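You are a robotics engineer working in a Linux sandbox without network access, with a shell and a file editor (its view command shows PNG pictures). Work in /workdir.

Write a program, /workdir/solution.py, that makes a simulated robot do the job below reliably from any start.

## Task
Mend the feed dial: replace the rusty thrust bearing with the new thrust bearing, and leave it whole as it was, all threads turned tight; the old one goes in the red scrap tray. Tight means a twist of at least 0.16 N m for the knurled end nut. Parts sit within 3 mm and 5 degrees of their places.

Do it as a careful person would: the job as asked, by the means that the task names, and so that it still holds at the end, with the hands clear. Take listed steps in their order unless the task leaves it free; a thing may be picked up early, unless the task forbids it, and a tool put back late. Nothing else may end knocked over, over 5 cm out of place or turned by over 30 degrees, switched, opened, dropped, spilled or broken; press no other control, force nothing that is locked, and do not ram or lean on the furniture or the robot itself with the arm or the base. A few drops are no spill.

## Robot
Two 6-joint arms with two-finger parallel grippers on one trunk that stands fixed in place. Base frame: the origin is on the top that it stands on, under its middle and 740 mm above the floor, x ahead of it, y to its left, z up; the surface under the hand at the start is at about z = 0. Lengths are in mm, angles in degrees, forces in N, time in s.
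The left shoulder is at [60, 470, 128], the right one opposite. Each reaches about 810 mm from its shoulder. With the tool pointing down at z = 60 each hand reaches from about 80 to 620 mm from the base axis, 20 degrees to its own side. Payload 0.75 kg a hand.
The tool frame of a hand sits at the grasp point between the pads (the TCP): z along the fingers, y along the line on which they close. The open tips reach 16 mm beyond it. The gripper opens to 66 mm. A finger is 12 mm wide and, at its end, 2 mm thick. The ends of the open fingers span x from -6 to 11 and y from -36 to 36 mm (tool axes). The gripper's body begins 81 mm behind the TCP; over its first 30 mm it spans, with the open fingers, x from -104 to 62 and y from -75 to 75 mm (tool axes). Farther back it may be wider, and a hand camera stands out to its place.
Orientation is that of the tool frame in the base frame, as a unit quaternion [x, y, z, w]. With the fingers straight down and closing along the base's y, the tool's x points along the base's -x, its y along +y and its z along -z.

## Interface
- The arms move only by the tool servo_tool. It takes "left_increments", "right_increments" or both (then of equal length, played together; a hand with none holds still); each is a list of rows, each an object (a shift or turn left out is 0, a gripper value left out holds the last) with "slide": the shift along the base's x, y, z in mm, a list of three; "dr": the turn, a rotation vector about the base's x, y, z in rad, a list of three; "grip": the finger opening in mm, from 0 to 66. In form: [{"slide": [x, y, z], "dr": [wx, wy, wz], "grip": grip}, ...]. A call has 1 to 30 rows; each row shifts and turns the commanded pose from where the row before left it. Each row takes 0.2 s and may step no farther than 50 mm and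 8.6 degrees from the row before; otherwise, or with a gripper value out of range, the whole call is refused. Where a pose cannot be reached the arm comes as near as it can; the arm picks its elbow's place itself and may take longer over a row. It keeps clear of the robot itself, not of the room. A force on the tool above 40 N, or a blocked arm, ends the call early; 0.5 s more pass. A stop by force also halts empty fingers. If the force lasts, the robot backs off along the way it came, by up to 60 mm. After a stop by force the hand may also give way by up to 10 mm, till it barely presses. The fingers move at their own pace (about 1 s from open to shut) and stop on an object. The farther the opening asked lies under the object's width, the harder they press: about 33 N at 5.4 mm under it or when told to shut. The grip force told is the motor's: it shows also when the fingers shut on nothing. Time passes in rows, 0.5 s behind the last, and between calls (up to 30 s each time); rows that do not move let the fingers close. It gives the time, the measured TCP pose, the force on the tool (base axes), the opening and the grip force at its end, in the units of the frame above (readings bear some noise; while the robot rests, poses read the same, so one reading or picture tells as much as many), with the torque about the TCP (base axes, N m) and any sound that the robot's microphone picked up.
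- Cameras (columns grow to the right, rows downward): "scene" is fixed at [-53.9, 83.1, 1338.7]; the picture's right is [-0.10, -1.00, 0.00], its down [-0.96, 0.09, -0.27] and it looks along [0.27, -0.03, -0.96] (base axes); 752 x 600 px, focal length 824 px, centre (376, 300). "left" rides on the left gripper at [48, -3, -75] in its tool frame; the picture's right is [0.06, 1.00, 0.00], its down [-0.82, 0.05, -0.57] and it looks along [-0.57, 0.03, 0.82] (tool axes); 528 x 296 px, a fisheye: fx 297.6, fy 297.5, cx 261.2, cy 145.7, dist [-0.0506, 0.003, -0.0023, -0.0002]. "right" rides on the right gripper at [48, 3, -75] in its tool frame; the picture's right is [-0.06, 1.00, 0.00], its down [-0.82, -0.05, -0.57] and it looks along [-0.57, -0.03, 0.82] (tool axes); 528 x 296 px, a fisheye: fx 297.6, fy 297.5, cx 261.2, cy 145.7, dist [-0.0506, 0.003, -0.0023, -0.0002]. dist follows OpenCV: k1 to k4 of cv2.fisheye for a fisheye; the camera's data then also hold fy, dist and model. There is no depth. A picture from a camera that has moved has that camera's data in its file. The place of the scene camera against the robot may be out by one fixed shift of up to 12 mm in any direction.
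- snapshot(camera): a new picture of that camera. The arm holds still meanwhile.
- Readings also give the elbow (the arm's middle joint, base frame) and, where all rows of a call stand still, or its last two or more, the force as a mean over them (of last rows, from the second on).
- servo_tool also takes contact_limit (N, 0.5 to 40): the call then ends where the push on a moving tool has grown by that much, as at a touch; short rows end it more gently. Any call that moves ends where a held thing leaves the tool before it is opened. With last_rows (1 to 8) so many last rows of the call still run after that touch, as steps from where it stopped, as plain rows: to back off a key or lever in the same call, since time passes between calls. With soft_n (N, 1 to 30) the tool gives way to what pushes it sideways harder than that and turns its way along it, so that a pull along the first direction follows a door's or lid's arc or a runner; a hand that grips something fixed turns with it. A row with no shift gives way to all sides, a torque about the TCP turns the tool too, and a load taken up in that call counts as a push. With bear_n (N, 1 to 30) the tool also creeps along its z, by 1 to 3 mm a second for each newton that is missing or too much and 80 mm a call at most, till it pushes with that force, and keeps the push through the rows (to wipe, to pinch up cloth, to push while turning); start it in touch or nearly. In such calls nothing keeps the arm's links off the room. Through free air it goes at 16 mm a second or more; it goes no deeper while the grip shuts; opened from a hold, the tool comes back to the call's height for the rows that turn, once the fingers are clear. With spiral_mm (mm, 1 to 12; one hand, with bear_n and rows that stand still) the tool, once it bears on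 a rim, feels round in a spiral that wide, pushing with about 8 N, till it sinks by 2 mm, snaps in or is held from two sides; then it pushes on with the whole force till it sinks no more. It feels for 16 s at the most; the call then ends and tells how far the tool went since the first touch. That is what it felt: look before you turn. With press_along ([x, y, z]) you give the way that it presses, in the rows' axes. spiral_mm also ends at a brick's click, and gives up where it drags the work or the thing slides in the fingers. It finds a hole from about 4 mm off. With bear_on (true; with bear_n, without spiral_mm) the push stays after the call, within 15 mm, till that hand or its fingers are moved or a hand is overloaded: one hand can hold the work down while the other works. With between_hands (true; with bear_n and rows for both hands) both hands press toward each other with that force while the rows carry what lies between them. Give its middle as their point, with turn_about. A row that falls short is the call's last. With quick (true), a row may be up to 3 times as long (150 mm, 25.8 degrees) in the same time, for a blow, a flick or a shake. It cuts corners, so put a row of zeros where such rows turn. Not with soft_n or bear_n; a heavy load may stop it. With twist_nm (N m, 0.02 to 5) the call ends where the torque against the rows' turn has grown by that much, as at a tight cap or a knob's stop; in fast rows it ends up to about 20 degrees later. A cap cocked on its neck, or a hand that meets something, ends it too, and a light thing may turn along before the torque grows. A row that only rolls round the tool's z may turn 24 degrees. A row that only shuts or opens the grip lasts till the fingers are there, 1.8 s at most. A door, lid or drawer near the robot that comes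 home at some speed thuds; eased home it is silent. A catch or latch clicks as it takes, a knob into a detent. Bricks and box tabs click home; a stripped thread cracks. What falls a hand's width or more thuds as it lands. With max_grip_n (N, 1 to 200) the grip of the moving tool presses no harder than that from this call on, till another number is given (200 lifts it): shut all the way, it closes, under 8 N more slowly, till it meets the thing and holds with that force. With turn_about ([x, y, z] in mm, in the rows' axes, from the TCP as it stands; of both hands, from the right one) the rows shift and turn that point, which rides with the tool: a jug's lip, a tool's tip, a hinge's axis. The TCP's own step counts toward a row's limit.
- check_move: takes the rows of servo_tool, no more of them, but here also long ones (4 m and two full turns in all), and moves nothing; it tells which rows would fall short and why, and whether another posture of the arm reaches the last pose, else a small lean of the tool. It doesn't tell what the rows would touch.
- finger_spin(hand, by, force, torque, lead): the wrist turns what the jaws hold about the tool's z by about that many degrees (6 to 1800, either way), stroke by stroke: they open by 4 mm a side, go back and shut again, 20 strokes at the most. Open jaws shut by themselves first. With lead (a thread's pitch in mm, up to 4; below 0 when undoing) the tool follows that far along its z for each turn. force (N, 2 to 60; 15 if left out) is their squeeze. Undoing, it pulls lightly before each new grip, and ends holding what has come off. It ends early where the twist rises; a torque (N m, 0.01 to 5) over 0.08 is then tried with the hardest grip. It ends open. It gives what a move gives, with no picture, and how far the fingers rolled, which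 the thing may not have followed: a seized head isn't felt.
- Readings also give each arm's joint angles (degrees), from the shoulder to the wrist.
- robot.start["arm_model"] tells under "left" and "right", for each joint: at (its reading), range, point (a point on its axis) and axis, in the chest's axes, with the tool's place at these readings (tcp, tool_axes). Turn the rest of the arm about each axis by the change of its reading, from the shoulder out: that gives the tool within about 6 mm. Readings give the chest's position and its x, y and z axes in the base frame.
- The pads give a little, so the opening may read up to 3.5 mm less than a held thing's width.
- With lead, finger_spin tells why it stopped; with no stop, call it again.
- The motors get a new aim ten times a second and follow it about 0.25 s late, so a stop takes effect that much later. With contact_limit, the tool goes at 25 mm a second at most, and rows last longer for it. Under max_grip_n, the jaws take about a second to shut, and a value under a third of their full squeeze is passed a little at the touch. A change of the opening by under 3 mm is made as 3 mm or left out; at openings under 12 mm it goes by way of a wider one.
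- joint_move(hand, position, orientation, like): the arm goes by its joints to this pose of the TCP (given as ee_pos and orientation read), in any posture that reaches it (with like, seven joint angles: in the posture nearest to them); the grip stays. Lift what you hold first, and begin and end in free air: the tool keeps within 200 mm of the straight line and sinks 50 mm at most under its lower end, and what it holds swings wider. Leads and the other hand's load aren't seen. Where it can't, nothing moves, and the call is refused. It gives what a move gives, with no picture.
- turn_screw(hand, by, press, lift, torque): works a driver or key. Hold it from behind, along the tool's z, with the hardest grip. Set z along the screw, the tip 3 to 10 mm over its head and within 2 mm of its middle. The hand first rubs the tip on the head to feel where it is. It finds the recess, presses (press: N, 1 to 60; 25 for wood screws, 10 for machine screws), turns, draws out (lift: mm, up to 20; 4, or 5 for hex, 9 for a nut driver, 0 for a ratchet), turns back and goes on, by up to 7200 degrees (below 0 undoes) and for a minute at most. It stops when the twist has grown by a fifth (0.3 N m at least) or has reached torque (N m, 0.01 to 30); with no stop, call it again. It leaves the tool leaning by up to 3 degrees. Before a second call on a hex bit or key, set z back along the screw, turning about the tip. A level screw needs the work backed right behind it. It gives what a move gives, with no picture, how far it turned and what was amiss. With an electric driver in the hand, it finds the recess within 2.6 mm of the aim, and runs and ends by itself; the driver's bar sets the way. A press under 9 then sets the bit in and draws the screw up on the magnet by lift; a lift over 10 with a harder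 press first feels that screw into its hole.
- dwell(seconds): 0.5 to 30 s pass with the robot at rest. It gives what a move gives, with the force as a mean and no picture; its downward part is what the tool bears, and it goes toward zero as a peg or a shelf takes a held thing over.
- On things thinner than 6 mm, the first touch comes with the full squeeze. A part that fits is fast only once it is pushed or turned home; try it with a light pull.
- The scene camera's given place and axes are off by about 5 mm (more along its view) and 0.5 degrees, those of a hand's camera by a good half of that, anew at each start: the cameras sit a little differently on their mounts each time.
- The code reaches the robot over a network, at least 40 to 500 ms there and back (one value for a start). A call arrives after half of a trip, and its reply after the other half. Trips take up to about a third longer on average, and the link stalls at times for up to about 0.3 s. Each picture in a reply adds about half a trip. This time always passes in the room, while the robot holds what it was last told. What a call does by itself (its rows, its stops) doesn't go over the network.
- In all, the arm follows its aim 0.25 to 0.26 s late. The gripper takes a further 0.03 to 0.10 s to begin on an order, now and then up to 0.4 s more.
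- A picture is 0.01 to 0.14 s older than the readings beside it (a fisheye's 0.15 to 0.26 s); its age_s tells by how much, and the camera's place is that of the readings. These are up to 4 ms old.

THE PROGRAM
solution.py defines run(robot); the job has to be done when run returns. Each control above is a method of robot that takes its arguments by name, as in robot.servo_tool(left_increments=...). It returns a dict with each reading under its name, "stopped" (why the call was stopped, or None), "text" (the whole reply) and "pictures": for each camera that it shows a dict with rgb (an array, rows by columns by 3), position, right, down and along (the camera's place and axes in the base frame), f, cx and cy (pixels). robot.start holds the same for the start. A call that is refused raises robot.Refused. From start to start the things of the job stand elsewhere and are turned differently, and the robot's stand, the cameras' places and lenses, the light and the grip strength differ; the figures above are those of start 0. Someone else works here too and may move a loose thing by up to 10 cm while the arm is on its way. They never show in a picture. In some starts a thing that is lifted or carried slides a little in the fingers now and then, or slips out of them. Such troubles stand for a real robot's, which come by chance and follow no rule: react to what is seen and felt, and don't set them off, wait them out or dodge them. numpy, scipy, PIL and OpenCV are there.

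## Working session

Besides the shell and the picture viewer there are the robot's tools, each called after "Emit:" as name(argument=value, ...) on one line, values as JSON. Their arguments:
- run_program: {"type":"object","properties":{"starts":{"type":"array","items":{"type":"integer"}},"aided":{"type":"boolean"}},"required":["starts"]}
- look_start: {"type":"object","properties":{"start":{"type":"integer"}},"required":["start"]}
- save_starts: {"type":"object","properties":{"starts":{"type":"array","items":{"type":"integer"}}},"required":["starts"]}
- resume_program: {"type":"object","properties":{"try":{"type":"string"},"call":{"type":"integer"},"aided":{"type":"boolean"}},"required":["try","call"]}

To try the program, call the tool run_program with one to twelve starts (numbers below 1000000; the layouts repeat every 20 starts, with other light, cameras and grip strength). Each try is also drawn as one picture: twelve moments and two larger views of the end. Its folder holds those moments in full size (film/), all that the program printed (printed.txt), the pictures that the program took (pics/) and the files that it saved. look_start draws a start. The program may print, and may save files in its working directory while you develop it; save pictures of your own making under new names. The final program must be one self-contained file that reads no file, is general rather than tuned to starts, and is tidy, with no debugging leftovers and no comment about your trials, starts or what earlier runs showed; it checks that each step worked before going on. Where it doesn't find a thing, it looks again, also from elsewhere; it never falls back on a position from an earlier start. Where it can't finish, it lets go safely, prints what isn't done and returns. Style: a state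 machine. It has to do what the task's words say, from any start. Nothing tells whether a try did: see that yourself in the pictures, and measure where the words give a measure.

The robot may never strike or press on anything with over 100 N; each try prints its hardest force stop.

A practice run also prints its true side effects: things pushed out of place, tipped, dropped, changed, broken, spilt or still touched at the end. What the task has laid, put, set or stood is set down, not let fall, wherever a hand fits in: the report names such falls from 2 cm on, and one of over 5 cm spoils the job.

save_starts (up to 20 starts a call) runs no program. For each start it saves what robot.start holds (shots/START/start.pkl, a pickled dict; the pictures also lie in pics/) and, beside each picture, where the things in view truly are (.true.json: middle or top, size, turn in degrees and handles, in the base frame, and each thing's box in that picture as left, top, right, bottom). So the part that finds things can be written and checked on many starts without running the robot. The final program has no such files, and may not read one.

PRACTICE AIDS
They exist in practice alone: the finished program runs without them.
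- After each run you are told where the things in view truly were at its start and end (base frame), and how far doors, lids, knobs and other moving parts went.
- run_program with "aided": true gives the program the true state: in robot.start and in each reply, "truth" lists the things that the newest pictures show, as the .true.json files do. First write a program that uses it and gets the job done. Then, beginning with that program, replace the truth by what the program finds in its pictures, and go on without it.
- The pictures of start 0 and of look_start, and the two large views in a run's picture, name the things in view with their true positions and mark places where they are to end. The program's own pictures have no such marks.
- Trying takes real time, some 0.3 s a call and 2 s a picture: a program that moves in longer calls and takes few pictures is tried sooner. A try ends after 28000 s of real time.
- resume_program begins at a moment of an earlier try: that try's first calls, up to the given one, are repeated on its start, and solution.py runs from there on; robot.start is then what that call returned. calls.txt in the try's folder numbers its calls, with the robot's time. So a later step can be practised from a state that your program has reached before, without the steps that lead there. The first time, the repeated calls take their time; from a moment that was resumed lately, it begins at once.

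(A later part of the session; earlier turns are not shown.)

```bash
cd /workdir; cat src/75_bench*
```

```text
# ---------------------------------------------------------------------------
# The bench: finding the things on it, and choosing where the hands go
# ---------------------------------------------------------------------------
FIXED = spread(0.02, 0.01)


class Bench:
    GOOD = 0.5

    def __init__(self, robot):
        self.robot, self.belief, self.table = robot, Belief(), Table()
        self.arms = [Arm(robot, side, self.belief) for side in ("left", "right")]
        self.old = Part("rusty bearing", BEARING, Finish.RUST, 70, (2.5, 9.5))
        self.new = Part("new bearing", BEARING, Finish.STEEL, 70, (2.5, 9.5))
        self.drum = Part("drum", DRUM, Finish.STEEL, 82, (2.5, 14), keeps_yaw=True)
        self.ring = Part("lock ring", RING, Finish.BLACK, 104, (2.5, 9.5), keeps_yaw=True)
        self.crank = Part("crank", CRANK, Finish.STEEL, 116, (2.5, 11), keeps_yaw=True,
                          pitches=(90, -90), handle=((0, -50, 42), 14))
        self.nut = Part("end nut", NUT, Finish.BRASS, 135, (0.8, 13), pitches=(90, 180))
        self.parts = [self.old, self.new, self.drum, self.ring, self.crank, self.nut]
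        self.new.where = Where.LOST
        self.tray = None

    def at(self, *places):
        return [part for part in self.parts if part.where in places]

    @property
    def stack(self):
        return self.at(Where.SPINDLE)

    @property
    def lost(self):
        return self.at(Where.LOST)

    def pose_of(self, part):
        return self.belief.dial @ part.on_dial if part.where is Where.SPINDLE else part.on_table

    def missing(self, part, where):
        part.on_table, part.where = self.pose_of(part), Where.LOST
        return Setback(f"the {part.name} is not seen {where}")

    # -- looking ------------------------------------------------------------
    def overviews(self):
        """Pictures of the whole table, from one place after another."""
        for arm in self.arms:
            arm.rest()
        yield self.belief.scene_picture(self.robot.snapshot(camera="scene")["pictures"]["scene"])
        for arm in sorted(self.arms, key=lambda arm: not arm.calibrated):
            for x, y, yaw in ((150, 190, 35), (170, 330, 10), (300, 300, 100), (150, 120, 0)):
                yield arm.look_from(hand_pose((x, y * arm.outward, 320), -yaw * arm.outward))
            arm.rest()

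    def use(self, arm):
        """Clear the way for an arm, and make sure that its errors are known."""
        for other in self.arms:
            if other is not arm:
                other.rest()
        if not arm.calibrated:
            self.calibrate(arm)
        return arm

    def distrust(self, arm):
        """Have an arm's errors measured anew before its next use."""
        self.belief.loosen(arm.side)
        arm.calibrated = False

    def dial_view(self, arm, turn, back=70):
        """A hand pose from which the dial is in view, some degrees off the arm's heading."""
        middle = self.belief.dial[:3, 3]
        yaw = arm.chain.heading(middle) + turn
        place = arm.drawn_in(hand_pose(carry(upright(middle, yaw), (-back, 0, arm.CRUISE + 5)), yaw))[:3, 3]
        facing = np.degrees(np.arctan2(middle[1] - place[1], middle[0] - place[0]))
        return arm.drawn_in(hand_pose(place, facing + np.clip(wrap(yaw - facing), -20, 20)))

    def dial_views(self, arm):
        """Pictures in which the dial is made out, from one place after another."""
        for turn, back in ((10, 85), (-55, 75), (80, 65), (-20, 110), (45, 110), (10, 50)):
            picture = arm.look_from(self.dial_view(arm, turn, back))
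            if self.sight_dial(picture, [part for part in self.stack[:-1] if part.round]):
                yield picture

    def calibrate(self, arm):
        """Learn an arm's errors from three views of the dial; with an empty hand, also measure the stack."""
        poses = {part: [] for part in self.stack if not arm.load and (part is self.stack[-1] or not part.round)}
        views = 0
        for views, picture in enumerate(islice(self.dial_views(arm), 3), 1):
            for part in poses:
                if self.sight_on_dial(picture, part, 2.0 * (part is self.stack[-1]), sweep=180):
                    poses[part].append(part.on_dial)
        if views < 3:
            raise Setback(f"the {arm.side} camera does not make out the dial")
        arm.calibrated = True
        for part, seen in poses.items():
            if seen:
                part.on_dial = min(seen, key=lambda pose: sum(norm(gap(pose, other) * (1, 1, 1, 40, 40, 40))
                                                              for other in seen))
            elif part is self.stack[-1]:
                raise self.missing(part, "on the spindle")

    def dial_shape(self, parts):
        return sum((part.shape.at(part.on_dial) for part in parts), BASE)

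    def screens(self, parts):
        return [(part.shape, self.pose_of(part)) for part in parts]

    def sight_dial(self, picture, parts=()):
        """Learn from the dial's base, and from some parts on it, in a hand's picture."""
        belief, shape = self.belief, self.dial_shape(parts)
        screens = self.screens(part for part in self.stack if part not in parts)
        sight, doubt = belief.sight(picture, shape, belief.dial, FIXED, screens, on_dial=True), belief.doubt
        if sight.share < 0.7:
            belief.loosen(picture.side)
            wide = belief.sight(picture, shape, belief.dial, FIXED, screens, on_dial=True)
            if wide.share > max(sight.share + 0.08, 0.6) and wide.count >= 110:
                sight = wide
            else:
                belief.doubt = doubt
        if sight.share < self.GOOD or sight.count < 40:
            return False
        belief.learn(sight)
        self.table.add(picture)
        return True

    def sight_part(self, picture, part, guess, shifts, sweep, screens=(), on_dial=False, tilt=0.25):
        """The best sight of a part near a guess, over a sweep of yaws; None if there is no good one."""
        no_yaw = part.round and lean_of(guess) < 45
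        doubt = spread(shifts, (tilt, tilt, 0.01 if no_yaw else 5))
        guesses = [nudged(guess, np.r_[0, 0, 0, np.radians(turn) * EZ])
                   for turn in ((0,) if no_yaw else range(-sweep, sweep + 1, 10))]
        sight = max((self.belief.sight(picture, part.shape, each, doubt, screens, on_dial) for each in guesses),
                    key=merit)
        return sight if sight.share > self.GOOD - 0.08 * (lean_of(guess) > 45) and sight.count > 20 else None

    def sight_on_dial(self, picture, part, rise=0.0, sweep=20):
        """Measure the yaw of a part on the spindle, and its height if that may be off by `rise`."""
        dial = self.belief.dial
        screens = [(BASE, dial)] + self.screens(other for other in self.stack if other is not part)
        sight = self.sight_part(picture, part, dial @ part.on_dial, (0.4, 0.4, rise + 0.2), sweep, screens, True)
        if not sight and rise and part.on_dial[2, 3] > part.seat[2, 3] + 3:  # it may hang askew
            sight = self.sight_part(picture, part, dial @ part.on_dial, (2, 2, 3), sweep, screens, True, tilt=8)
        if sight and part is self.nut and is_yellow(part.face(picture, sight.pose)).sum() < 8:
            sight = None
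        if sight:
            self.belief.learn(sight)
            seen = inverse(dial) @ sight.pose
            part.on_dial = upright((seen if rise else part.on_dial)[2, 3] * EZ, yaw_of(seen))
            if part.seated and part is not self.nut:
                part.on_dial[2, 3] = part.seat[2, 3]
        return sight is not None

    def sight_on_table(self, picture, part, off):
        sight = self.sight_part(picture, part, part.on_table, (off, off, 0.2), 10)
        if sight:
            self.belief.learn(sight)
            part.lay(sight.pose, part.floor)
        return sight is not None

    def sight_tray(self, picture):
        sight = self.belief.sight(picture, TRAY, self.tray, spread((8, 8, 0.2), (0.2, 0.2, 4)))
        seen = sight.share > 0.6 and sight.count > 40
        self.tray = upright((*sight.pose[:2, 3], 0), yaw_of(sight.pose)) if seen else None
        return seen

    # -- finding ------------------------------------------------------------
    def find_dial(self, picture):
        shape = self.dial_shape(part for part in self.stack if part.round)
        doubt = spread((4, 4, 0.01), (0.01, 0.01, 8))
        guesses = likely_poses(picture, shape, Table.MIDDLE, 330, range(-90, 90, 12))
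        best = max((self.belief.sight(picture, shape, guess, doubt) for guess in guesses), key=lambda s: s.share)
        if best.share < 0.62:
            return False
        self.belief["dial"][:] = (*best.pose[:2, 3], np.radians(yaw_of(best.pose)))
        self.belief.learn(self.belief.sight(picture, shape, self.belief.dial, FIXED, on_dial=True))
        self.table.add(picture)
        return True

    def find_on_spindle(self, arm, part):
        """Look whether a part that was lost over the stack, and belongs on top of it, is there."""
        top = max((below.seat[2, 3] + below.height for below in self.stack), default=FLANGE)
        if abs(part.seat[2, 3] - top) > 1 or norm(part.on_table[:2, 3] - self.belief.dial[:2, 3]) > 30:
            return
        for picture in islice(self.dial_views(self.use(arm)), 3):
            for level in (top, top + THREAD_LENGTH if part is self.nut else SHOULDER):
                part.on_dial = upright(level * EZ, yaw_of(part.seat))
                if self.sight_on_dial(picture, part, 2.0, sweep=180):
                    part.where, part.pitch = Where.SPINDLE, 0
                    return

    def in_tray(self, pose):
        return self.tray is not None and np.all(abs((inverse(self.tray) @ pose)[:2, 3]) < TRAY_SIDES / 2 - 12)

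    def floor_at(self, pose):
        on_plate = np.all(abs((inverse(self.belief.dial) @ pose)[:2, 3]) < PLATE_SIDES / 2)
        return PLATE_TOP if on_plate else TRAY_FLOOR * self.in_tray(pose)

    def occupied(self):
        """The cells under the dial's plate and under the parts on the table."""
        cells = [self.table.within(part.on_table[:3, 3], part.radius + 5) for part in self.at(Where.TABLE)]
        return np.any([self.table.inside(self.belief.dial, PLATE_SIDES / 2 + 4), *cells], axis=0)

    def plausible(self, part, pose):
        """Whether a part may be at a place: no other thing's, none tried in vain, and bare before the part fell."""
        taken = [self.belief.dial] + [other.on_table for other in self.at(Where.TABLE, Where.TRAY)] + part.false_finds
        was_bare = self.table.free[self.table.within(pose[:3, 3], part.radius)].any() or self.floor_at(pose)
        return min(norm(pose[:2, 3] - other[:2, 3]) for other in taken) > 20 and (was_bare or part.in_hand is None)

    def candidates(self, picture, part):
        """Sights of a part standing anywhere on the table, with bare ground round it."""
        table = self.table
        bare, shown = table.bare(picture)
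        bare |= self.occupied()
        yaws = (yaw_of(part.on_table),) if part.round else range(0, 360, 10)
        for guess in likely_poses(picture, part.shape, Table.MIDDLE, 380, yaws, 12):
            around = shown & table.within(guess[:3, 3], part.span + 30) & ~table.within(guess[:3, 3], part.span + 8)
            clear = self.in_tray(guess) or (bare & around).sum() >= 0.4 * max(around.sum(), 10)
            if clear and self.plausible(part, guess):
                yield self.sight_at_rest(picture, part, guess, 3, 0)

    def sight_at_rest(self, picture, part, guess, off, sweep):
        screens = [(BASE + Shape(solids=[(0, 0, 22, FLANGE, SPINDLE_TOP)]), self.belief.dial)]
        sight = self.sight_part(picture, part, shifted(guess, self.floor_at(guess) * EZ), (off, off, 0.2), sweep,
                                screens + self.screens(self.stack))
        return sight if sight and part.has_its_finish(picture, sight.pose) else None

    def presume(self, part, pose):
        """Take a part to lie at a pose, till a close look bears that out."""
        part.lay(pose, self.floor_at(pose))
        part.where = Where.TRAY if part is self.old and self.in_tray(pose) else Where.TABLE
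        part.identified = False

    def find_on_table(self, picture, part):
        """Look for a part all over the table; if it may have toppled, any stray thing of its size will do."""
        sights = list(filter(None, self.candidates(picture, part)))
        strays = [pose for pose in self.table.specks(picture, self.occupied(), 3 * part.span + 15)
                  if self.plausible(part, pose)]
        if sights:
            self.presume(part, max(sights, key=lambda sight: sight.share).pose)
        elif strays and any(part.possible_pitches):
            self.presume(part, min(strays, key=lambda pose: norm(gap(pose, part.on_table)[:2])))

    def find_close(self, picture, part):
        """Make out from close by which way up a part lies."""
        place = upright((*part.on_table[:2, 3], 0), yaw_of(part.on_table))
        sights = [self.sight_at_rest(picture, part, place @ part.rest(pitch), 10, 180)
                  for pitch in part.possible_pitches]
        if any(sights):
            pose = max(filter(None, sights), key=lambda sight: merit(sight, 0.5)).pose
            self.presume(part, part.by_its_scale(picture, pose) if part is self.drum else pose)
        return any(sights)

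    def close_views(self, part):
        """Pictures of a part on the table, from up to four sides; of the drum, from lower down."""
        middle, dial = np.r_[part.on_table[:2, 3], part.floor], self.dial_shape(self.stack).at(self.belief.dial)
        slant = pitched(-20 * (part is self.drum))
        views = [hand_pose(middle, yaw) @ slant @ frame((0.6 * away, 0, -away))
                 for away in (85, 130, Arm.CRUISE) for yaw in range(0, 360, 20)]
        places = np.array([view[:3, 3] for view in views])
        costs = {}
        for arm in self.arms:
            hidden = np.array([dial.hides(middle[None], (view @ arm.mount)[:3, 3], 8)[0] for view in views])
            cost = self.awkwardness(arm, views, 66) + 0.1 * places[:, 2] + 30 * hidden + 5 * (not arm.calibrated)
            costs[arm] = np.where(cost < 100, cost, np.inf)
        arm = self.use(min(self.arms, key=lambda arm: np.sort(costs[arm])[4]))
        for index in best_apart(-costs[arm], unit((places - middle)[:, :2]), 4, 0.6):
            yield arm.look_from(views[index])

    # -- planning -----------------------------------------------------------
    def relief(self, target=None):
        """The heights on the table, leaving out what stands at the target itself."""
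        table, dial = self.table, self.belief.dial
        standing = [(dial, BASE), (np.eye(4), table.POST)]
        standing += [(self.pose_of(part), part.shape) for part in self.at(Where.SPINDLE, Where.TABLE)]
        things = [(table.inside(dial, PLATE_SIDES / 2 + 2), 18)]
        if self.tray is not None:
            whole = table.inside(self.tray, TRAY_SIDES / 2 + 4)
            things += [(whole, TRAY_FLOOR), (whole & ~table.inside(self.tray, TRAY_SIDES / 2 - 8), TRAY_RIM)]
        for pose, shape in standing:
            counts = target is None or norm(pose[:2, 3] - target[:2, 3]) > 10
            things += [(cells, height * counts) for cells, height in table.columns(shape, pose)]
        return table.relief(things)

    def awkwardness(self, arm, poses, width, target=None):
        """A cost for each of some hand poses; infinite where the arm does not reach it."""
        crowding = self.table.crowding(self.relief(target))
        return np.array([crowding(arm.underside(pose, width)) + abs(arm.winding(pose)) / 90 + 0.3 * lean_of(pose)
                         + max(0.0, 20 - arm.chain.slack(arm.wrist_for(pose))) / 3
                         if arm.reaches(pose) else np.inf for pose in poses])

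    def ways_to_take(self, arm, part, pose, pitch):
        """The grasps of a part on the table, and their costs; those that do not help it to stand cost more."""
        grasps = part.grasps(TILTS, pitch)
        costs = self.awkwardness(arm, [pose @ grasp for grasp in grasps], part.opening, pose)
        return grasps, costs + [0.4 * abs(part.attitude(inverse(grasp))[1]) + 8 * (lean_of(grasp) > 5)
                                for grasp in grasps]

    def parking_places(self, part, arm, taker):
        """Bare places where one arm can put a part down and the taker can fetch it."""
        places = self.table.places
        room = self.table.clearance(self.relief() > 0)
        from_dial = norm(places - self.belief.dial[:2, 3], axis=2)
        reach = {each: norm(places - each.chain.shoulder[:2], axis=2) for each in self.arms}
        shared = np.maximum(*reach.values()) < 590
        usable = (room > part.span + 18) & (from_dial > 120 + part.span) & (reach[arm] > 300) & (places[..., 0] > 90)
        usable &= np.maximum(reach[arm], reach[taker]) < 570
        cost = from_dial + 0.5 * np.maximum(reach[arm], reach[taker]) - 3 * np.minimum(room, part.span + 50)
        cost += 150 * (shared & (arm is taker))
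        places = places.reshape(-1, 2)
        return places[best_apart(np.where(usable, -cost, -np.inf).ravel(), places, 5, 30)]
```

```bash
cd /workdir; cat src/80_job*
```

```text
# ---------------------------------------------------------------------------
# The job, as a state machine
# ---------------------------------------------------------------------------
class State(Enum):
    SURVEY = auto()
    CHOOSE = auto()
    SEARCH = auto()
    UNSCREW = auto()
    PULL_OFF = auto()
    IDENTIFY = auto()
    PICK_UP = auto()
    PARK = auto()
    SCRAP = auto()
    PUT_ON = auto()
    TIGHTEN = auto()
    INSPECT = auto()
    FINISH = auto()
    RECOVER = auto()
    GIVE_UP = auto()
    DONE = auto()


class Job:
    """Each state is the method of its name, which returns the next state or raises a Setback."""

    STROKE = 300.0
    TWIST = 0.22

    def __init__(self, robot):
        self.bench = Bench(robot)
        self.worker = self.arm = self.part = None
        self.tight = False
        self.inspected = True
        self.visits = Counter()

    def run(self, state=State.SURVEY):
        while state is not State.DONE:
            try:
                state = self.enter(state)
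            except (Setback, self.bench.robot.Refused) as trouble:
                print(f"{state.name}: {trouble}")
                state = {State.GIVE_UP: State.DONE, State.RECOVER: State.CHOOSE}.get(state, State.RECOVER)

    def enter(self, state):
        self.visits[state, self.part] += 1
        if self.visits[state, self.part] > (50 if state is State.CHOOSE else 10):
            return State.GIVE_UP
        return getattr(self, state.name.lower())()

    # -- deciding -----------------------------------------------------------
    def survey(self):
        """Find the dial, and choose the arm that works on it."""
        bench = self.bench
        if not any(bench.find_dial(picture) for picture in bench.overviews()):
            raise Setback("the dial is not to be seen")
        top = bench.belief.dial @ bench.nut.seat @ bench.nut.grasp(0)
        self.worker = self.arm = bench.use(max(bench.arms, key=lambda arm: arm.chain.slack(top)))
        bench.crank.seat = bench.crank.on_dial.copy()
        return State.SEARCH

    def search(self):
        """Look for whatever is missing, from one place after another."""
        bench = self.bench
        for part in bench.lost:
            bench.find_on_spindle(self.worker, part)
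        if not bench.lost and bench.tray is not None:
            return State.CHOOSE
        for picture in bench.overviews():
            bench.table.add(picture)
            bench.tray = next((tray for tray in (find_tray(picture), bench.tray) if tray is not None), None)
            for part in bench.lost:
                bench.find_on_table(picture, part)
            if not bench.lost and bench.tray is not None:
                return State.CHOOSE
        for part in bench.lost:
            part.false_finds = []
        raise Setback("not found: " + ", ".join([part.name for part in bench.lost] + ["tray"] * (bench.tray is None)))

    def choose(self):
        """The next step follows from where the parts are."""
        bench = self.bench
        if self.worker is None:
            return State.SURVEY
        if bench.tray is None or bench.lost:
            return State.SEARCH
        if self.arm.load:
            self.part = self.arm.load
            upright_enough = not self.part.pitch and lean_of(self.part.in_hand) < (25 if self.part is bench.old else 5)
            well_held = upright_enough and self.arm.mishaps < 2
            if not (well_held and self.part is self.due() and self.arm is self.taker(self.part)):
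                return State.PARK
            return State.SCRAP if self.part is bench.old else State.PUT_ON
        for self.part in bench.at(Where.TABLE, Where.TRAY):
            if not self.part.identified:
                return State.IDENTIFY
        self.part = bench.stack[-1] if bench.stack else None
        if not self.inspected and (self.amiss() or self.tight):
            return State.INSPECT
        if self.amiss():
            return State.UNSCREW if self.part is bench.nut else State.PULL_OFF
        if self.due():
            self.part = self.due()
            return State.PICK_UP
        return State.FINISH if self.tight else State.TIGHTEN

    def amiss(self):
        """Whether the stack holds the rusty bearing, or a part that is worth putting on anew."""
        bench = self.bench
        return any(part is bench.old or not part.seated and self.visits[State.PULL_OFF, part] < 4
                   for part in bench.stack if part is not bench.nut)

    def due(self):
        """The part that is next to go to its final place, unless more has to come off first."""
        bench = self.bench
        if self.amiss():
            return None
        if bench.old.where is not Where.TRAY:
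            return bench.old
        return next((part for part in bench.parts[1:] if part not in bench.stack), None)

    def taker(self, part):
        """The arm that can bring a part to its final place."""
        bench = self.bench
        if part is not bench.old or bench.tray is None:
            return self.worker
        pose = bench.tray @ part.grasp(0)
        return max(bench.arms, key=lambda arm: min(arm.chain.slack(pose), 15 + (arm is self.worker)))

    def cheapest(self, options, costs):
        if not np.isfinite(costs).any():
            raise Setback(f"no way to handle the {self.part.name} is within reach")
        return options[int(np.argmin(costs))]

    def placing(self, places, yaws, attitude=frame(), pitch=0):
        """The pose for the load, among some places and yaws, that is the easiest to bring it to."""
        bench, arm, part = self.bench, self.arm, self.part
        poses = [upright(place, yaw) @ attitude for place in places for yaw in yaws]
        costs = bench.awkwardness(arm, [pose @ inverse(part.in_hand) for pose in poses], part.opening, poses[0])
        costs += np.arange(len(poses)) // len(yaws)
        if pitch:  # it will have to be taken up and turned further
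            best = np.argsort(costs)[:24]
            poses = [poses[index] for index in best]
            costs = costs[best] + [min(bench.ways_to_take(arm, part, *part.at_rest(pose, 0))[1]) for pose in poses]
        return self.cheapest(poses, costs)

    # -- on the spindle -----------------------------------------------------
    def approach(self):
        """Bring the worker's open fingers round the top part of the stack."""
        bench, part = self.bench, self.part
        arm = self.arm = bench.use(self.worker)
        pose, grasps = bench.pose_of(part), part.grasps()
        grasp = self.cheapest(grasps, bench.awkwardness(arm, [pose @ each for each in grasps], part.opening, pose))
        arm.grip(part.opening)
        arm.travel(bench.dial_view(arm, arm.winding(pose @ grasp)))
        picture = arm.look()
        if not bench.sight_dial(picture):
            bench.calibrate(arm)
        elif not bench.sight_on_dial(picture, part, 1.5 * (part is bench.nut)):
            raise bench.missing(part, "on the spindle")
        goal = bench.pose_of(part) @ grasp
        above = shifted(goal, EZ * max(25, SPINDLE_TOP + 22 - goal[2, 3]))
        arm.travel(above)
        if part is bench.nut:
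            arm.grip(2 * part.radius + 10)
            arm.fix_aim()
        arm.settle(above, 1.2)
        if not arm.creep(goal, 15):
            raise Setback(f"the fingers do not get round the {part.name}")
        if part is not bench.nut:
            arm.settle(goal)

    def take_nut(self, winding):
        """Let go of the nut, wind the wrist back, measure the nut's height and grip it anew."""
        bench, arm, nut = self.bench, self.arm, self.bench.nut
        arm.grip(2 * nut.radius + 9)
        if norm(arm.pose[:2, 3] - bench.belief.dial[:2, 3]) > 8:
            raise Setback("the hand has slipped off the nut")
        arm.rise((bench.pose_of(nut) @ nut.grasp(0))[2, 3] + 9)
        arm.roll(arm.winding(arm.pose) - winding, 24)
        bench.sight_on_dial(arm.look(), nut, 0.8)
        nut.on_dial = frame(nut.on_dial[:3, 3])
        arm.settle(bench.pose_of(nut) @ nut.grasp(arm.yaw - yaw_of(bench.belief.dial)), 0.9)
        arm.grip(0)
        if not nut.fills(arm.width):
            raise bench.missing(nut, "between the fingers")

    def turn_nut(self, degrees, step, twist):
        """Turn the nut, near the thread's end with a light push the way it goes; False where it resists."""
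        arm, nut = self.arm, self.bench.nut
        before, yaw, rise = arm.pose, arm.winding(arm.pose), nut.on_dial[2, 3] - nut.seat[2, 3]
        push = dict(bear_n=3, press_along=[0, 0, -int(np.sign(degrees))]) if rise > THREAD_LENGTH - 2.5 else {}
        whole = arm.roll(degrees, step, twist_nm=twist, **push)
        if push and whole and degrees > 0:
            arm.strain = -arm.PRELOAD * EZ
        rise += PITCH * (arm.winding(arm.pose) - yaw) / 360
        nut.on_dial = shifted(nut.seat, EZ * np.clip(rise, 0, THREAD_LENGTH))
        return whole and nut.fills(arm.width) and norm(arm.pose[:2, 3] - before[:2, 3]) < 4

    def unscrew(self):
        """Turn the nut back under a light pull till it rises with the hand."""
        self.approach()
        bench, arm, nut = self.bench, self.arm, self.bench.nut
        jammed = self.tight = False
        for _ in range(16):
            self.take_nut(-self.STROKE / 2 + 25 * jammed)
            in_hand, height = inverse(arm.pose) @ bench.pose_of(nut), arm.pose[2, 3]
            if jammed:
                self.turn_nut(25, 8, self.TWIST)
            for share in (0.1, 0.45, 0.45):
                turned = self.turn_nut(-share * self.STROKE, 14, 1.0 if nut.seated else self.TWIST)
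                if arm.pose[2, 3] > height + 5 and arm.push > -13 and nut.fills(arm.width) and not nut.seated:
                    arm.seize(nut, arm.pose @ in_hand)
                    return self.lift_off()
                jammed = not turned and not nut.seated
                if not turned:
                    break
        raise Setback("the nut does not come off")

    def tighten(self):
        """Run the nut down; it is tight once it has twice withstood the twist, the second time slowly."""
        self.approach()
        arm, nut = self.arm, self.bench.nut
        stops = 0
        for _ in range(16):
            self.take_nut(self.STROKE / 2)
            if stops and not nut.seated:
                print("The nut binds above its seat.")
                self.withdraw()
                return State.UNSCREW
            self.turn_nut(*((60, 3) if stops else (self.STROKE, 10)), self.TWIST)
            stops = stops + 1 if "torque" in arm.stop else 0
            if stops == 2:
                self.tight, self.inspected = True, False
                self.withdraw()
                return State.CHOOSE
        raise Setback("the nut does not get tight")

    def withdraw(self):
        """Open the fingers a little and draw them up clear of the stack."""
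        arm, part = self.arm, self.part
        if part.fills(arm.width):
            arm.grip(arm.width + 10)
        if not arm.rise(max(SPINDLE_TOP, part.on_dial[2, 3] + part.height) + 23):
            raise Setback("the hand is caught on the dial")

    def lift_off(self):
        """Draw the load up the spindle till it is clear of it; if it sticks, put it back."""
        arm, part, start = self.arm, self.part, self.arm.pose
        if not arm.rise(start[2, 3] + SPINDLE_TOP + 8 - arm.foot, 12):
            arm.creep(start, 8, play=0.5)
            arm.release(Where.SPINDLE)
            raise Setback(f"the {part.name} sticks on the spindle")
        return State.CHOOSE

    def pull_off(self):
        self.approach()
        self.arm.seize(self.part, self.bench.pose_of(self.part))
        return self.lift_off()

    def put_on(self):
        """Thread the load on the spindle, and let it go on its seat."""
        bench, arm, part = self.bench, self.bench.use(self.arm), self.part
        seat = bench.belief.dial @ part.seat
        yaws = [yaw_of(seat)] if part.keeps_yaw else range(0, 360, 15)
        yaw = yaw_of(self.placing([(*seat[:2, 3], SPINDLE_TOP + 4)], yaws))

        def hand_at(foot):
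            return upright(bench.belief.dial[:3, 3] + foot * EZ, yaw) @ inverse(part.in_hand)

        seen = 0
        for side in (50, -50):
            hand = hand_at(SPINDLE_TOP)
            arm.travel(arm.over(shifted(hand, side * hand[:3, 1])))
            seen += bench.sight_dial(arm.look())
        if not seen:
            bench.calibrate(arm)
        if lean_of(part.in_hand) > 5:
            return State.CHOOSE
        arm.travel(hand_at(SPINDLE_TOP + 14))
        arm.settle(hand_at(SPINDLE_TOP + 10), 1.0)
        bench.sight_dial(arm.look())
        arm.settle(hand_at(SPINDLE_TOP + 5), 0.4)
        level = seat[2, 3] + THREAD_LENGTH * (part is bench.nut)
        for foot, stride, play in ((SHOULDER + 4, 4, 0), (SHOULDER - 6, 4, 0.3), (0, 10, 0.6)):
            foot = max(foot, level - 0.5)
            while arm.foot > foot + 1 and not arm.creep(hand_at(foot), stride, play) and arm.foot > level + 3:
                if not arm.feel_for_hole():
                    bench.distrust(arm)
                    raise Setback(f"the {part.name} does not go down the spindle")
            if norm((arm.pose @ part.in_hand)[:2, 3] - bench.belief.dial[:2, 3]) > 6:
                bench.distrust(arm)
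                raise Setback(f"the {part.name} has missed the spindle")
            if arm.foot < level + 3:
                break
        part.on_dial = upright(level * EZ, yaw_of(inverse(bench.belief.dial) @ arm.release(Where.LOST)))
        self.inspected = False
        self.withdraw()
        if not bench.sight_on_dial(arm.look(), part, 2.0):
            raise bench.missing(part, "on its seat")
        part.where = Where.SPINDLE
        return State.CHOOSE

    # -- on the table -------------------------------------------------------
    def identify(self):
        """Look from close by at a part that has been found or turned, till two views agree on how it lies."""
        bench, part = self.bench, self.part
        seen = []
        for picture in bench.close_views(part):
            if bench.find_close(picture, part):
                if any(norm(gap(pose, part.on_table) * (1, 1, 1, 40, 40, 40)) < 18 for pose in seen):
                    part.identified, part.false_finds = True, []
                    return State.CHOOSE
                seen.append(part.on_table)
        if not seen:
            part.false_finds.append(part.on_table)
        raise bench.missing(part, "from close by")

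    def pick_up(self):
        bench, part = self.bench, self.part
        taker = self.taker(part)
        options, costs = [], []
        for arm in bench.arms:
            grasps, cost = bench.ways_to_take(arm, part, part.on_table, part.pitch)
            if part.keeps_yaw and arm is taker and not part.pitch:
                seat = bench.belief.dial @ part.seat
                cost += np.minimum(bench.awkwardness(arm, [seat @ grasp for grasp in grasps], part.opening, seat), 50)
            options += [(arm, grasp) for grasp in grasps]
            costs += list(cost + 15 * (arm is not taker))
        arm, grasp = self.cheapest(options, costs)
        self.arm = bench.use(arm)
        arm.grip(part.opening)
        arm.travel(part.on_table @ grasp @ frame(-50 * EZ))
        for back, off in ((22, 6), (0, 2), (0, 1)):
            if not bench.sight_on_table(arm.look(), part, off):
                raise bench.missing(part, "where it was")
            goal = part.on_table @ grasp @ frame(-back * EZ)
            if arm.creep(goal, 15):
                arm.settle(goal, 1.0)
            elif arm.pose[2, 3] < goal[2, 3] + 4:  # the tips are on the table
                arm.rise(arm.pose[2, 3] + 2.5)
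                break
            else:
                raise Setback(f"the fingers do not get round the {part.name}")
        arm.seize(part, part.on_table)
        bench.table.free |= bench.table.within(part.on_table[:3, 3], part.span + 8)
        arm.move(arm.drawn_in(shifted(arm.pose, 30 * EZ), 8), step=10)
        return State.CHOOSE

    def set_down(self, pose, floor, where):
        """Lower the load to a pose, let it go and rise."""
        bench, arm, part = self.bench, self.arm, self.part
        plain = not part.pitch and lean_of(part.in_hand) < 25
        above = shifted(pose @ inverse(part.in_hand), 25 * EZ)
        arm.move(above, step=10)
        arm.settle(above, 2)
        arm.creep(pose @ inverse(part.in_hand), 8, play=2)
        if arm.foot > pose[2, 3] + (5 if plain else 15):
            bench.table.free &= ~bench.table.within(pose[:3, 3], 40)
            raise Setback(f"something is in the way under the {part.name}")
        part.lay(arm.release(where), floor)
        part.identified = plain
        arm.move(arm.drawn_in(shifted(arm.pose, 45 * EZ), 8), step=10)

    def park(self):
        """Put the load down on the table, as near to standing as the grasp allows."""
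        bench, arm, part = self.bench, self.arm, self.part
        places = [(*place, 0) for place in bench.parking_places(part, arm, self.taker(part))]
        if not places:
            raise Setback(f"there is no room for the {part.name}")
        pose = self.placing(places, range(0, 360, 20), *part.attitude(part.in_hand))
        arm.travel(shifted(pose @ inverse(part.in_hand), 60 * EZ))
        arm.look()
        self.set_down(pose, 0.0, Where.TABLE)
        if part.identified and not bench.sight_on_table(arm.look(), part, 3):
            raise bench.missing(part, "where it was put")
        return State.CHOOSE

    def scrap(self):
        bench, arm, part = self.bench, self.arm, self.part
        pose = self.placing([(*bench.tray[:2, 3], TRAY_FLOOR)], range(0, 360, 15))
        arm.travel(shifted(pose @ inverse(part.in_hand), 60 * EZ))
        if not bench.sight_tray(arm.look()):
            raise Setback("the tray is not where it was")
        self.set_down(upright((*bench.tray[:2, 3], TRAY_FLOOR), yaw_of(pose)), TRAY_FLOOR, Where.TRAY)
        picture = arm.look()
        if not bench.sight_on_table(picture, part, 3):
            raise bench.missing(part, "where it was put")
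        ground = colours_round(picture, part.on_table, part.radius + 9)
        if is_red(ground).sum() <= len(ground) / 2:
            bench.tray = None
            raise bench.missing(part, "in the tray")
        return State.CHOOSE

    # -- ending -------------------------------------------------------------
    def inspect(self):
        """Measure from three sides how the stack sits."""
        bench = self.bench
        self.worker.calibrated = False
        bench.use(self.worker)
        self.inspected = True
        self.tight &= bench.nut in bench.stack and bench.nut.seated
        return State.CHOOSE

    def finish(self):
        for arm in self.bench.arms:
            arm.rest()
        print("The feed dial has its new bearing, the nut is tight, and the old bearing is in the tray.")
        return State.DONE

    def recover(self):
        """Open empty fingers and rise clear of everything before the next try."""
        self.inspected = False
        for arm in self.bench.arms:
            arm.mishaps += 1
            for attempt in range(4):
                if arm.pose[2, 3] > SPINDLE_TOP + 35:
                    break
                if arm.load and attempt == 2:
                    arm.release(Where.LOST)
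                if not arm.load:
                    arm.grip(arm.width + 10)
                if not arm.rise(SPINDLE_TOP + 40, 12):
                    off = (arm.pose[:3, 3] - self.bench.belief.dial[:3, 3]) * (1, 1, 0)
                    free = -off if norm(off) < 30 else 15 * unit(off)
                    arm.move(shifted(arm.pose, free - arm.strain - 2 * EZ), step=5)
        return State.CHOOSE

    def give_up(self):
        """Say what is left to do, put down what is held, and draw the hands back."""
        bench = self.bench
        undone = [f"the {part.name} is not on the spindle" for part in bench.parts[1:] if part not in bench.stack]
        undone += ["the rusty bearing is not in the tray"] * (bench.old.where is not Where.TRAY)
        print("Not done: " + "; ".join(undone + ["the nut is not known to be tight"] * (not self.tight)))
        self.recover()
        for self.arm in bench.arms:
            arm, self.part = self.arm, self.arm.load
            if arm.load:
                with suppress(Setback):
                    self.park()
            if arm.load:
                arm.creep(shifted(arm.pose, -arm.foot * EZ), 10, play=2)
                arm.release(Where.LOST)
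            arm.rest()
        return State.DONE


def run(robot):
    Job(robot).run()
```

```bash
cd /workdir; cat dev/harness.py dev/stub.sh dev/tr.sh dev/t30.py dev/lib.py dev/t47.py dev/sum.py
```

```text
"""dev only: tracing, pickling for resume"""
import sys,time; sys.path.insert(0,'/workdir/dev')
import lib
from lib import *
D=lambda g:np.r_[g[:3],np.degrees(g[3:])]
def notes(r): return [t for t in r['text'].split('\n') if t.strip() and not t.startswith(('left_','right_','chest','clock')) and 'allow a turn' not in t and 'stops so far' not in t]
class Rec:
    def __init__(s,robot,n=0): s.r=robot; s.start=robot.start; s.Refused=robot.Refused; s.n=n; s.last=robot.start; s.truth=robot.start.get('truth',[]); s.out=open('trace.txt','w')
    def __getattr__(s,n):
        f=getattr(s.r,n)
        def g(**k):
            r=f(**k); s.n+=1; s.last={**s.last,**r}
            if n=='snapshot': s.truth=r.get('truth',[])
            elif notes(r) or r['stopped']: T('   note',r['stopped'],[x[:160] for x in notes(r)])
            return r
        return g
R=None
def T(*a): print(f'#{R.n}',*a,file=R.out,flush=True)
class P(pickle.Pickler):
    def persistent_id(s,o): return 'robot' if isinstance(o,Rec) else None
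class U(pickle.Unpickler):
    def persistent_load(s,p): return R
def near(a):
    L=R.last; return ''
def tr(name):
    key={'rusty bearing':'rusty','new bearing':'new thr','drum':'drum','lock ring':'lock ring','crank':'crank','end nut':'end nut'}[name]
    for t in R.truth:
        if key in t['name'] and 'centre' in t: return (t['centre'],t['yaw'],t['tilt'])
def wrapm(cls,name,after):
    f=getattr(cls,name)
    def g(self,*a,**k):
        r=f(self,*a,**k); after(self,r,*a,**k); return r
    setattr(cls,name,g)
def hook():
    SH={id(v):k for k,v in vars(lib).items() if isinstance(v,Shape)}
    def learn(b,r,s): T('   learn share %.2f n %d'%(s.share,s.count),'innov',D(s.doubt@s.weight))
    wrapm(Belief,'learn',learn)
    wrapm(Belief,'loosen',lambda b,r,side:T('   loosen',side,sys._getframe(2).f_code.co_name))
    def sight(b,s,pic,shape,guess,*a,**k):
        if s.share<.55 and sys._getframe(2).f_code.co_name!='<genexpr>' and pic.dist is not None and 'find_' not in sys._getframe(2).f_code.co_qualname+sys._getframe(3).f_code.co_qualname and 'sight_part' not in sys._getframe(2).f_code.co_qualname: T('   POOR',SH.get(id(shape),'whole'),'%.2f n %d'%(s.share,s.count),D(s.doubt@s.weight))
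    wrapm(Belief,'sight',sight)
    def ml(a,r,p):
        q=a.pose@a.load.in_hand; T('   load',a.load.name,'in hand',a.load.in_hand[:3,3],'tilt',np.degrees(a.load.in_hand[:2,2]),'at',q[:3,3],'yaw %.1f'%yaw_of(q),'true',tr(a.load.name))
    wrapm(Arm,'measure_load',ml)
    def play(a,r,rows,**k):
        s=np.sum([x.get('slide',[0,0,0]) for x in rows],0); d=np.degrees(np.sum([x.get('dr',[0,0,0]) for x in rows],0)); L=R.last
        T(' ',a.side[0],sys._getframe(2).f_code.co_name,sys._getframe(3).f_code.co_name,len(rows),s.round(1),'rz %.0f'%d[2],'->',a.pose[:3,3].round(1),'yaw %.0f lean %.1f'%(a.yaw,lean_of(a.pose)),'F',L[a.side+'_force'],'tw %.2f w %.1f'%(-L[a.side+'_wrist_torque'][2],a.width),k or '')
    wrapm(Arm,'play',play)
    wrapm(Bench,'sight_on_dial',lambda b,r,p,part,*a,**k:T('   on dial',part.name,r,'z %.1f yaw %.1f'%(part.on_dial[2,3],yaw_of(part.on_dial)),tr(part.name)))
    wrapm(Bench,'sight_on_table',lambda b,r,p,part,*a:T('   on table',part.name,r,'pitch',part.pitch,part.on_table[:3,3],'%.1f'%yaw_of(part.on_table),tr(part.name)))
    wrapm(Bench,'find_on_table',lambda b,r,p,part,*a,**k:T('   find',part.name,r,k,part.where.name,'pitch',part.pitch,part.on_table[:3,3],'%.0f'%yaw_of(part.on_table),tr(part.name)))
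    wrapm(Bench,'find_close',lambda b,r,p,part:T('   close',part.name,r,part.where.name,'pitch',part.pitch,part.on_table[:3,3],'%.0f'%yaw_of(part.on_table),tr(part.name)))
    wrapm(Bench,'sight_tray',lambda b,r,p:T('   tray',r,b.tray[:2,3] if r else '',[t.get('top') for t in R.truth if 'tray' in t['name']]))
    wrapm(Bench,'sight_part',lambda b,r,p,part,*a,**k:r is None and 'find_' not in sys._getframe(2).f_code.co_name and 'at_rest' not in sys._getframe(2).f_code.co_name and T('   POOR',part.name))
    wrapm(Bench,'calibrate',lambda b,r,a:T('   calibrated',a.side,'dial',b.belief['dial'],tr('end nut')))
    enter=Job.enter
    def e(job,state):
        if state is not State.CHOOSE:
            T('====',state.name,job.part and job.part.name,'t',R.last['clock'])
            with open(f'job_{R.n:04d}.pkl','wb') as f: P(f).dump((job,state))
            if job.stop and job.stop(job,state): return State.DONE
        try: return enter(job,state)
        except Exception as x: T('!!!!',repr(x)); raise
    Job.enter=e; Job.stop=None
for c in list(vars(lib).values()):
    if isinstance(c,type) and c.__module__=='builtins' and c.__name__ in vars(lib): c.__module__='lib'
def go(robot,run=None,call=0,stop=None,first=None):
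    global R
    R=Rec(robot,call); hook(); Job.stop=staticmethod(stop) if stop else None
    if run is None: job,state=Job(R),State.SURVEY
    else:
        job,state=U(open(f'/workdir/runs/{run}/job_{call:04d}.pkl','rb')).load(); upgrade(job)
    if first: state=first(job) or State.CHOOSE
    t=time.process_time(); job.run(state); print('calls',R.n,'clock',R.last['clock'],'cpu %.0f'%(time.process_time()-t))
    return job
def load(run,call=None):
    fs=sorted(glob.glob(f'/workdir/runs/{run}/job_*.pkl')); f=[x for x in fs if call is None or int(x[-8:-4])<=call][-1]
    return U(open(f,'rb')).load()[0]
def data(run,call):
    snaps=[int(l.split()[0]) for l in open(f'/workdir/runs/{run}/calls.txt') if 'snapshot' in l]
    fs=[f for f in sorted(glob.glob(f'/workdir/runs/{run}/pics/*.png'),key=lambda f:int(f.split('/')[-1].split('_')[0])) if '/000_' not in f]
    f=fs[snaps.index(call)+len(fs)-len(snaps)]; d=json.load(open(f[:-3]+'json')); d['rgb']=cv2.imread(f)[...,::-1].copy(); d['side']=f.split('_')[-1][:-4]; return d
class Replay:
    def __init__(s,d): s.d=d
    def snapshot(s,camera): return {'pictures':{camera:s.d}}
def relook(job,d):
    a=[a for a in job.bench.arms if a.side==d['side']][0]; a.robot=Replay(d); p=Picture(d)
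    a.angles=a.chain.solve(p.told@inverse(a.told_mount)); return a
def calls(run,pat): return [int(l.split()[0][1:]) for l in open(f'/workdir/runs/{run}/trace.txt') if pat in l]
def upgrade(job):
    """old pickles -> present classes"""
    b=job.bench; r=R
    class Fake: pass
    import lib
    A=lib.Arm; lib.Arm=lambda *a:None
    fresh=Bench(None); lib.Arm=A
    for p,q in zip(b.parts,fresh.parts):
        keep={k:v for k,v in vars(p).items() if k in ('seat','where','on_dial','on_table','in_hand','gripped','floor','pitch','identified','false_finds')}
        p.__dict__.clear(); p.__dict__.update(vars(q)); p.__dict__.update(keep)
    for a in b.arms: a.__dict__.setdefault('mount_share',1.0); a.__dict__.setdefault('mishaps',0)
    job.__dict__.setdefault('inspected',True)
    return job
_load=load
def load(run,call=None): return upgrade(_load(run,call))
#!/bin/bash
# stub.sh [RUN CALL]
cat > /workdir/solution.py <<E
import sys; sys.path.insert(0,'/workdir/dev')
import harness
def run(robot):
    harness.go(robot${1:+,'$1',$2}${3:+,$3})
E
#!/bin/bash
# tr.sh RUN from to [grep -v pattern]
awk -v a=$2 -v b=$3 '{n=substr($1,2)+0} n>=a&&n<=b' /workdir/runs/$1/trace.txt | grep -v "${4:-learn share}" | sed -e 's/  */ /g' -e 's/\[ /[/g' -e 's/ \]/]/g' -e 's/ rz -\?0 / /' -e 's/ move / /' | cut -c1-${W:-150}
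import sys; sys.path.insert(0,'/workdir/dev')
from harness import *
run=sys.argv[1]
ims=[]
for c in map(int,sys.argv[2:]):
    d=data(run,c); im=np.ascontiguousarray(d['rgb']); cv2.putText(im,str(c),(3,14),0,.5,(255,255,0)); 
    if im.shape[0]!=296: im=cv2.resize(im,(528,296))
    ims.append(im)
sheet(ims,3)
import glob,pickle,sys,os,json
for f in sorted(glob.glob('/workdir/src/*.py')): exec(compile(open(f).read(),f,'exec'))
np.set_printoptions(precision=2,suppress=True,linewidth=170)
def draw(pic,items,scale=2,crop=None,text=''):
    im=cv2.resize(np.clip(pic.rgb,0,255).astype(np.uint8),None,fx=scale,fy=scale,interpolation=cv2.INTER_CUBIC)
    for px,col in items:
        for u,v in px: cv2.circle(im,(int(((u+.5)*scale-.5)*16),int(((v+.5)*scale-.5)*16)),10,col,-1,cv2.LINE_AA,4)
    if crop is not None:
        im=cv2.getRectSubPix(im,(int(crop[2]*scale),int(crop[3]*scale)),(float(crop[0]*scale),float(crop[1]*scale)))
    cv2.putText(im,text,(3,12),0,.45,(255,255,0))
    return im
def sheet(ims,cols,out='/workdir/pics/a.png'):
    ims=list(ims)
    while len(ims)%cols: ims.append(0*ims[0])
    cv2.imwrite(out,np.vstack([np.hstack(ims[i:i+cols]) for i in range(0,len(ims),cols)])[...,::-1])
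def readpose(r,h): return frame(r[h+'_ee_pos'],Rotation.from_quat(r[h+'_orientation']).as_matrix())
import sys; sys.path.insert(0,'/workdir/dev')
from harness import *
import time
ims=[]
def test(run,c0,name,*cs):
  snaps=[int(l.split()[0]) for l in open(f'/workdir/runs/{run}/calls.txt') if 'snapshot' in l]
  for c in cs:
    c=min(s for s in snaps if s>=c)
    job=load(run,c0); b=job.bench; part=getattr(b,name)
    d=data(run,c)
    if d['side']=='scene': p=b.belief.scene_picture(d)
    else: a=relook(job,d); a.width=66; a.load=None; p=a.look()
    place=upright((*part.on_table[:2,3],0),yaw_of(part.on_table)); t=time.time(); out=[]
    for pitch in (0,*part.pitches):
        s=b.sight_at_rest(p,part,place@part.rest(pitch),10,180)
        if s: out.append((round(merit(s,.5)),pitch,s.pose[:2,3].round(0).tolist(),round(yaw_of(s.pose)),round(s.share,2),s.count))
    print(run,c,name,'%.1fs'%(time.time()-t),sorted(out)[::-1],flush=True)
    b.find_close(p,part)
    m=p.project(part.on_table[:3,3]); k=4 if name!='crank' else 2
    ims.append(draw(p,[(outline(p,part.shape,part.on_table)[1],(255,0,0))],k,(*m,380/k,340/k),f'{run} {c}'))
if len(sys.argv)>1: test(sys.argv[1],int(sys.argv[2]),sys.argv[3],*map(int,sys.argv[4:]))
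else:
    test('027_start106',166,'nut',170,173,176,179)
    test('025_start106',127,'nut',131,134)
    test('022_start107',511,'nut',515); test('022_start107',466,'crank',470); test('022_start107',422,'ring',426); test('022_start107',373,'drum',377); test('022_start107',321,'new',325)
sheet(ims,4)
import sys,glob,re
for f in sorted(glob.glob(f'/workdir/runs/{sys.argv[1]}_start*/trace.txt')):
    L=open(f).read().split('\n'); print('##',f.split('/')[-2],'poor',sum('POOR' in l for l in L), ' '.join(l.split()[0]+':'+l.split()[2][:4]+'.'+l.split()[3][:3] for l in L if '====' in l) if len(sys.argv)>2 else '')
    for i,l in enumerate(L):
        if '!!!!' in l or 'note' in l and 'torque grew' not in l: print('  ',l[:170])
    print('   tw',[re.search(r'tw (\S+)',L[i+1]).group(1) for i,l in enumerate(L) if 'torque grew' in l])
```

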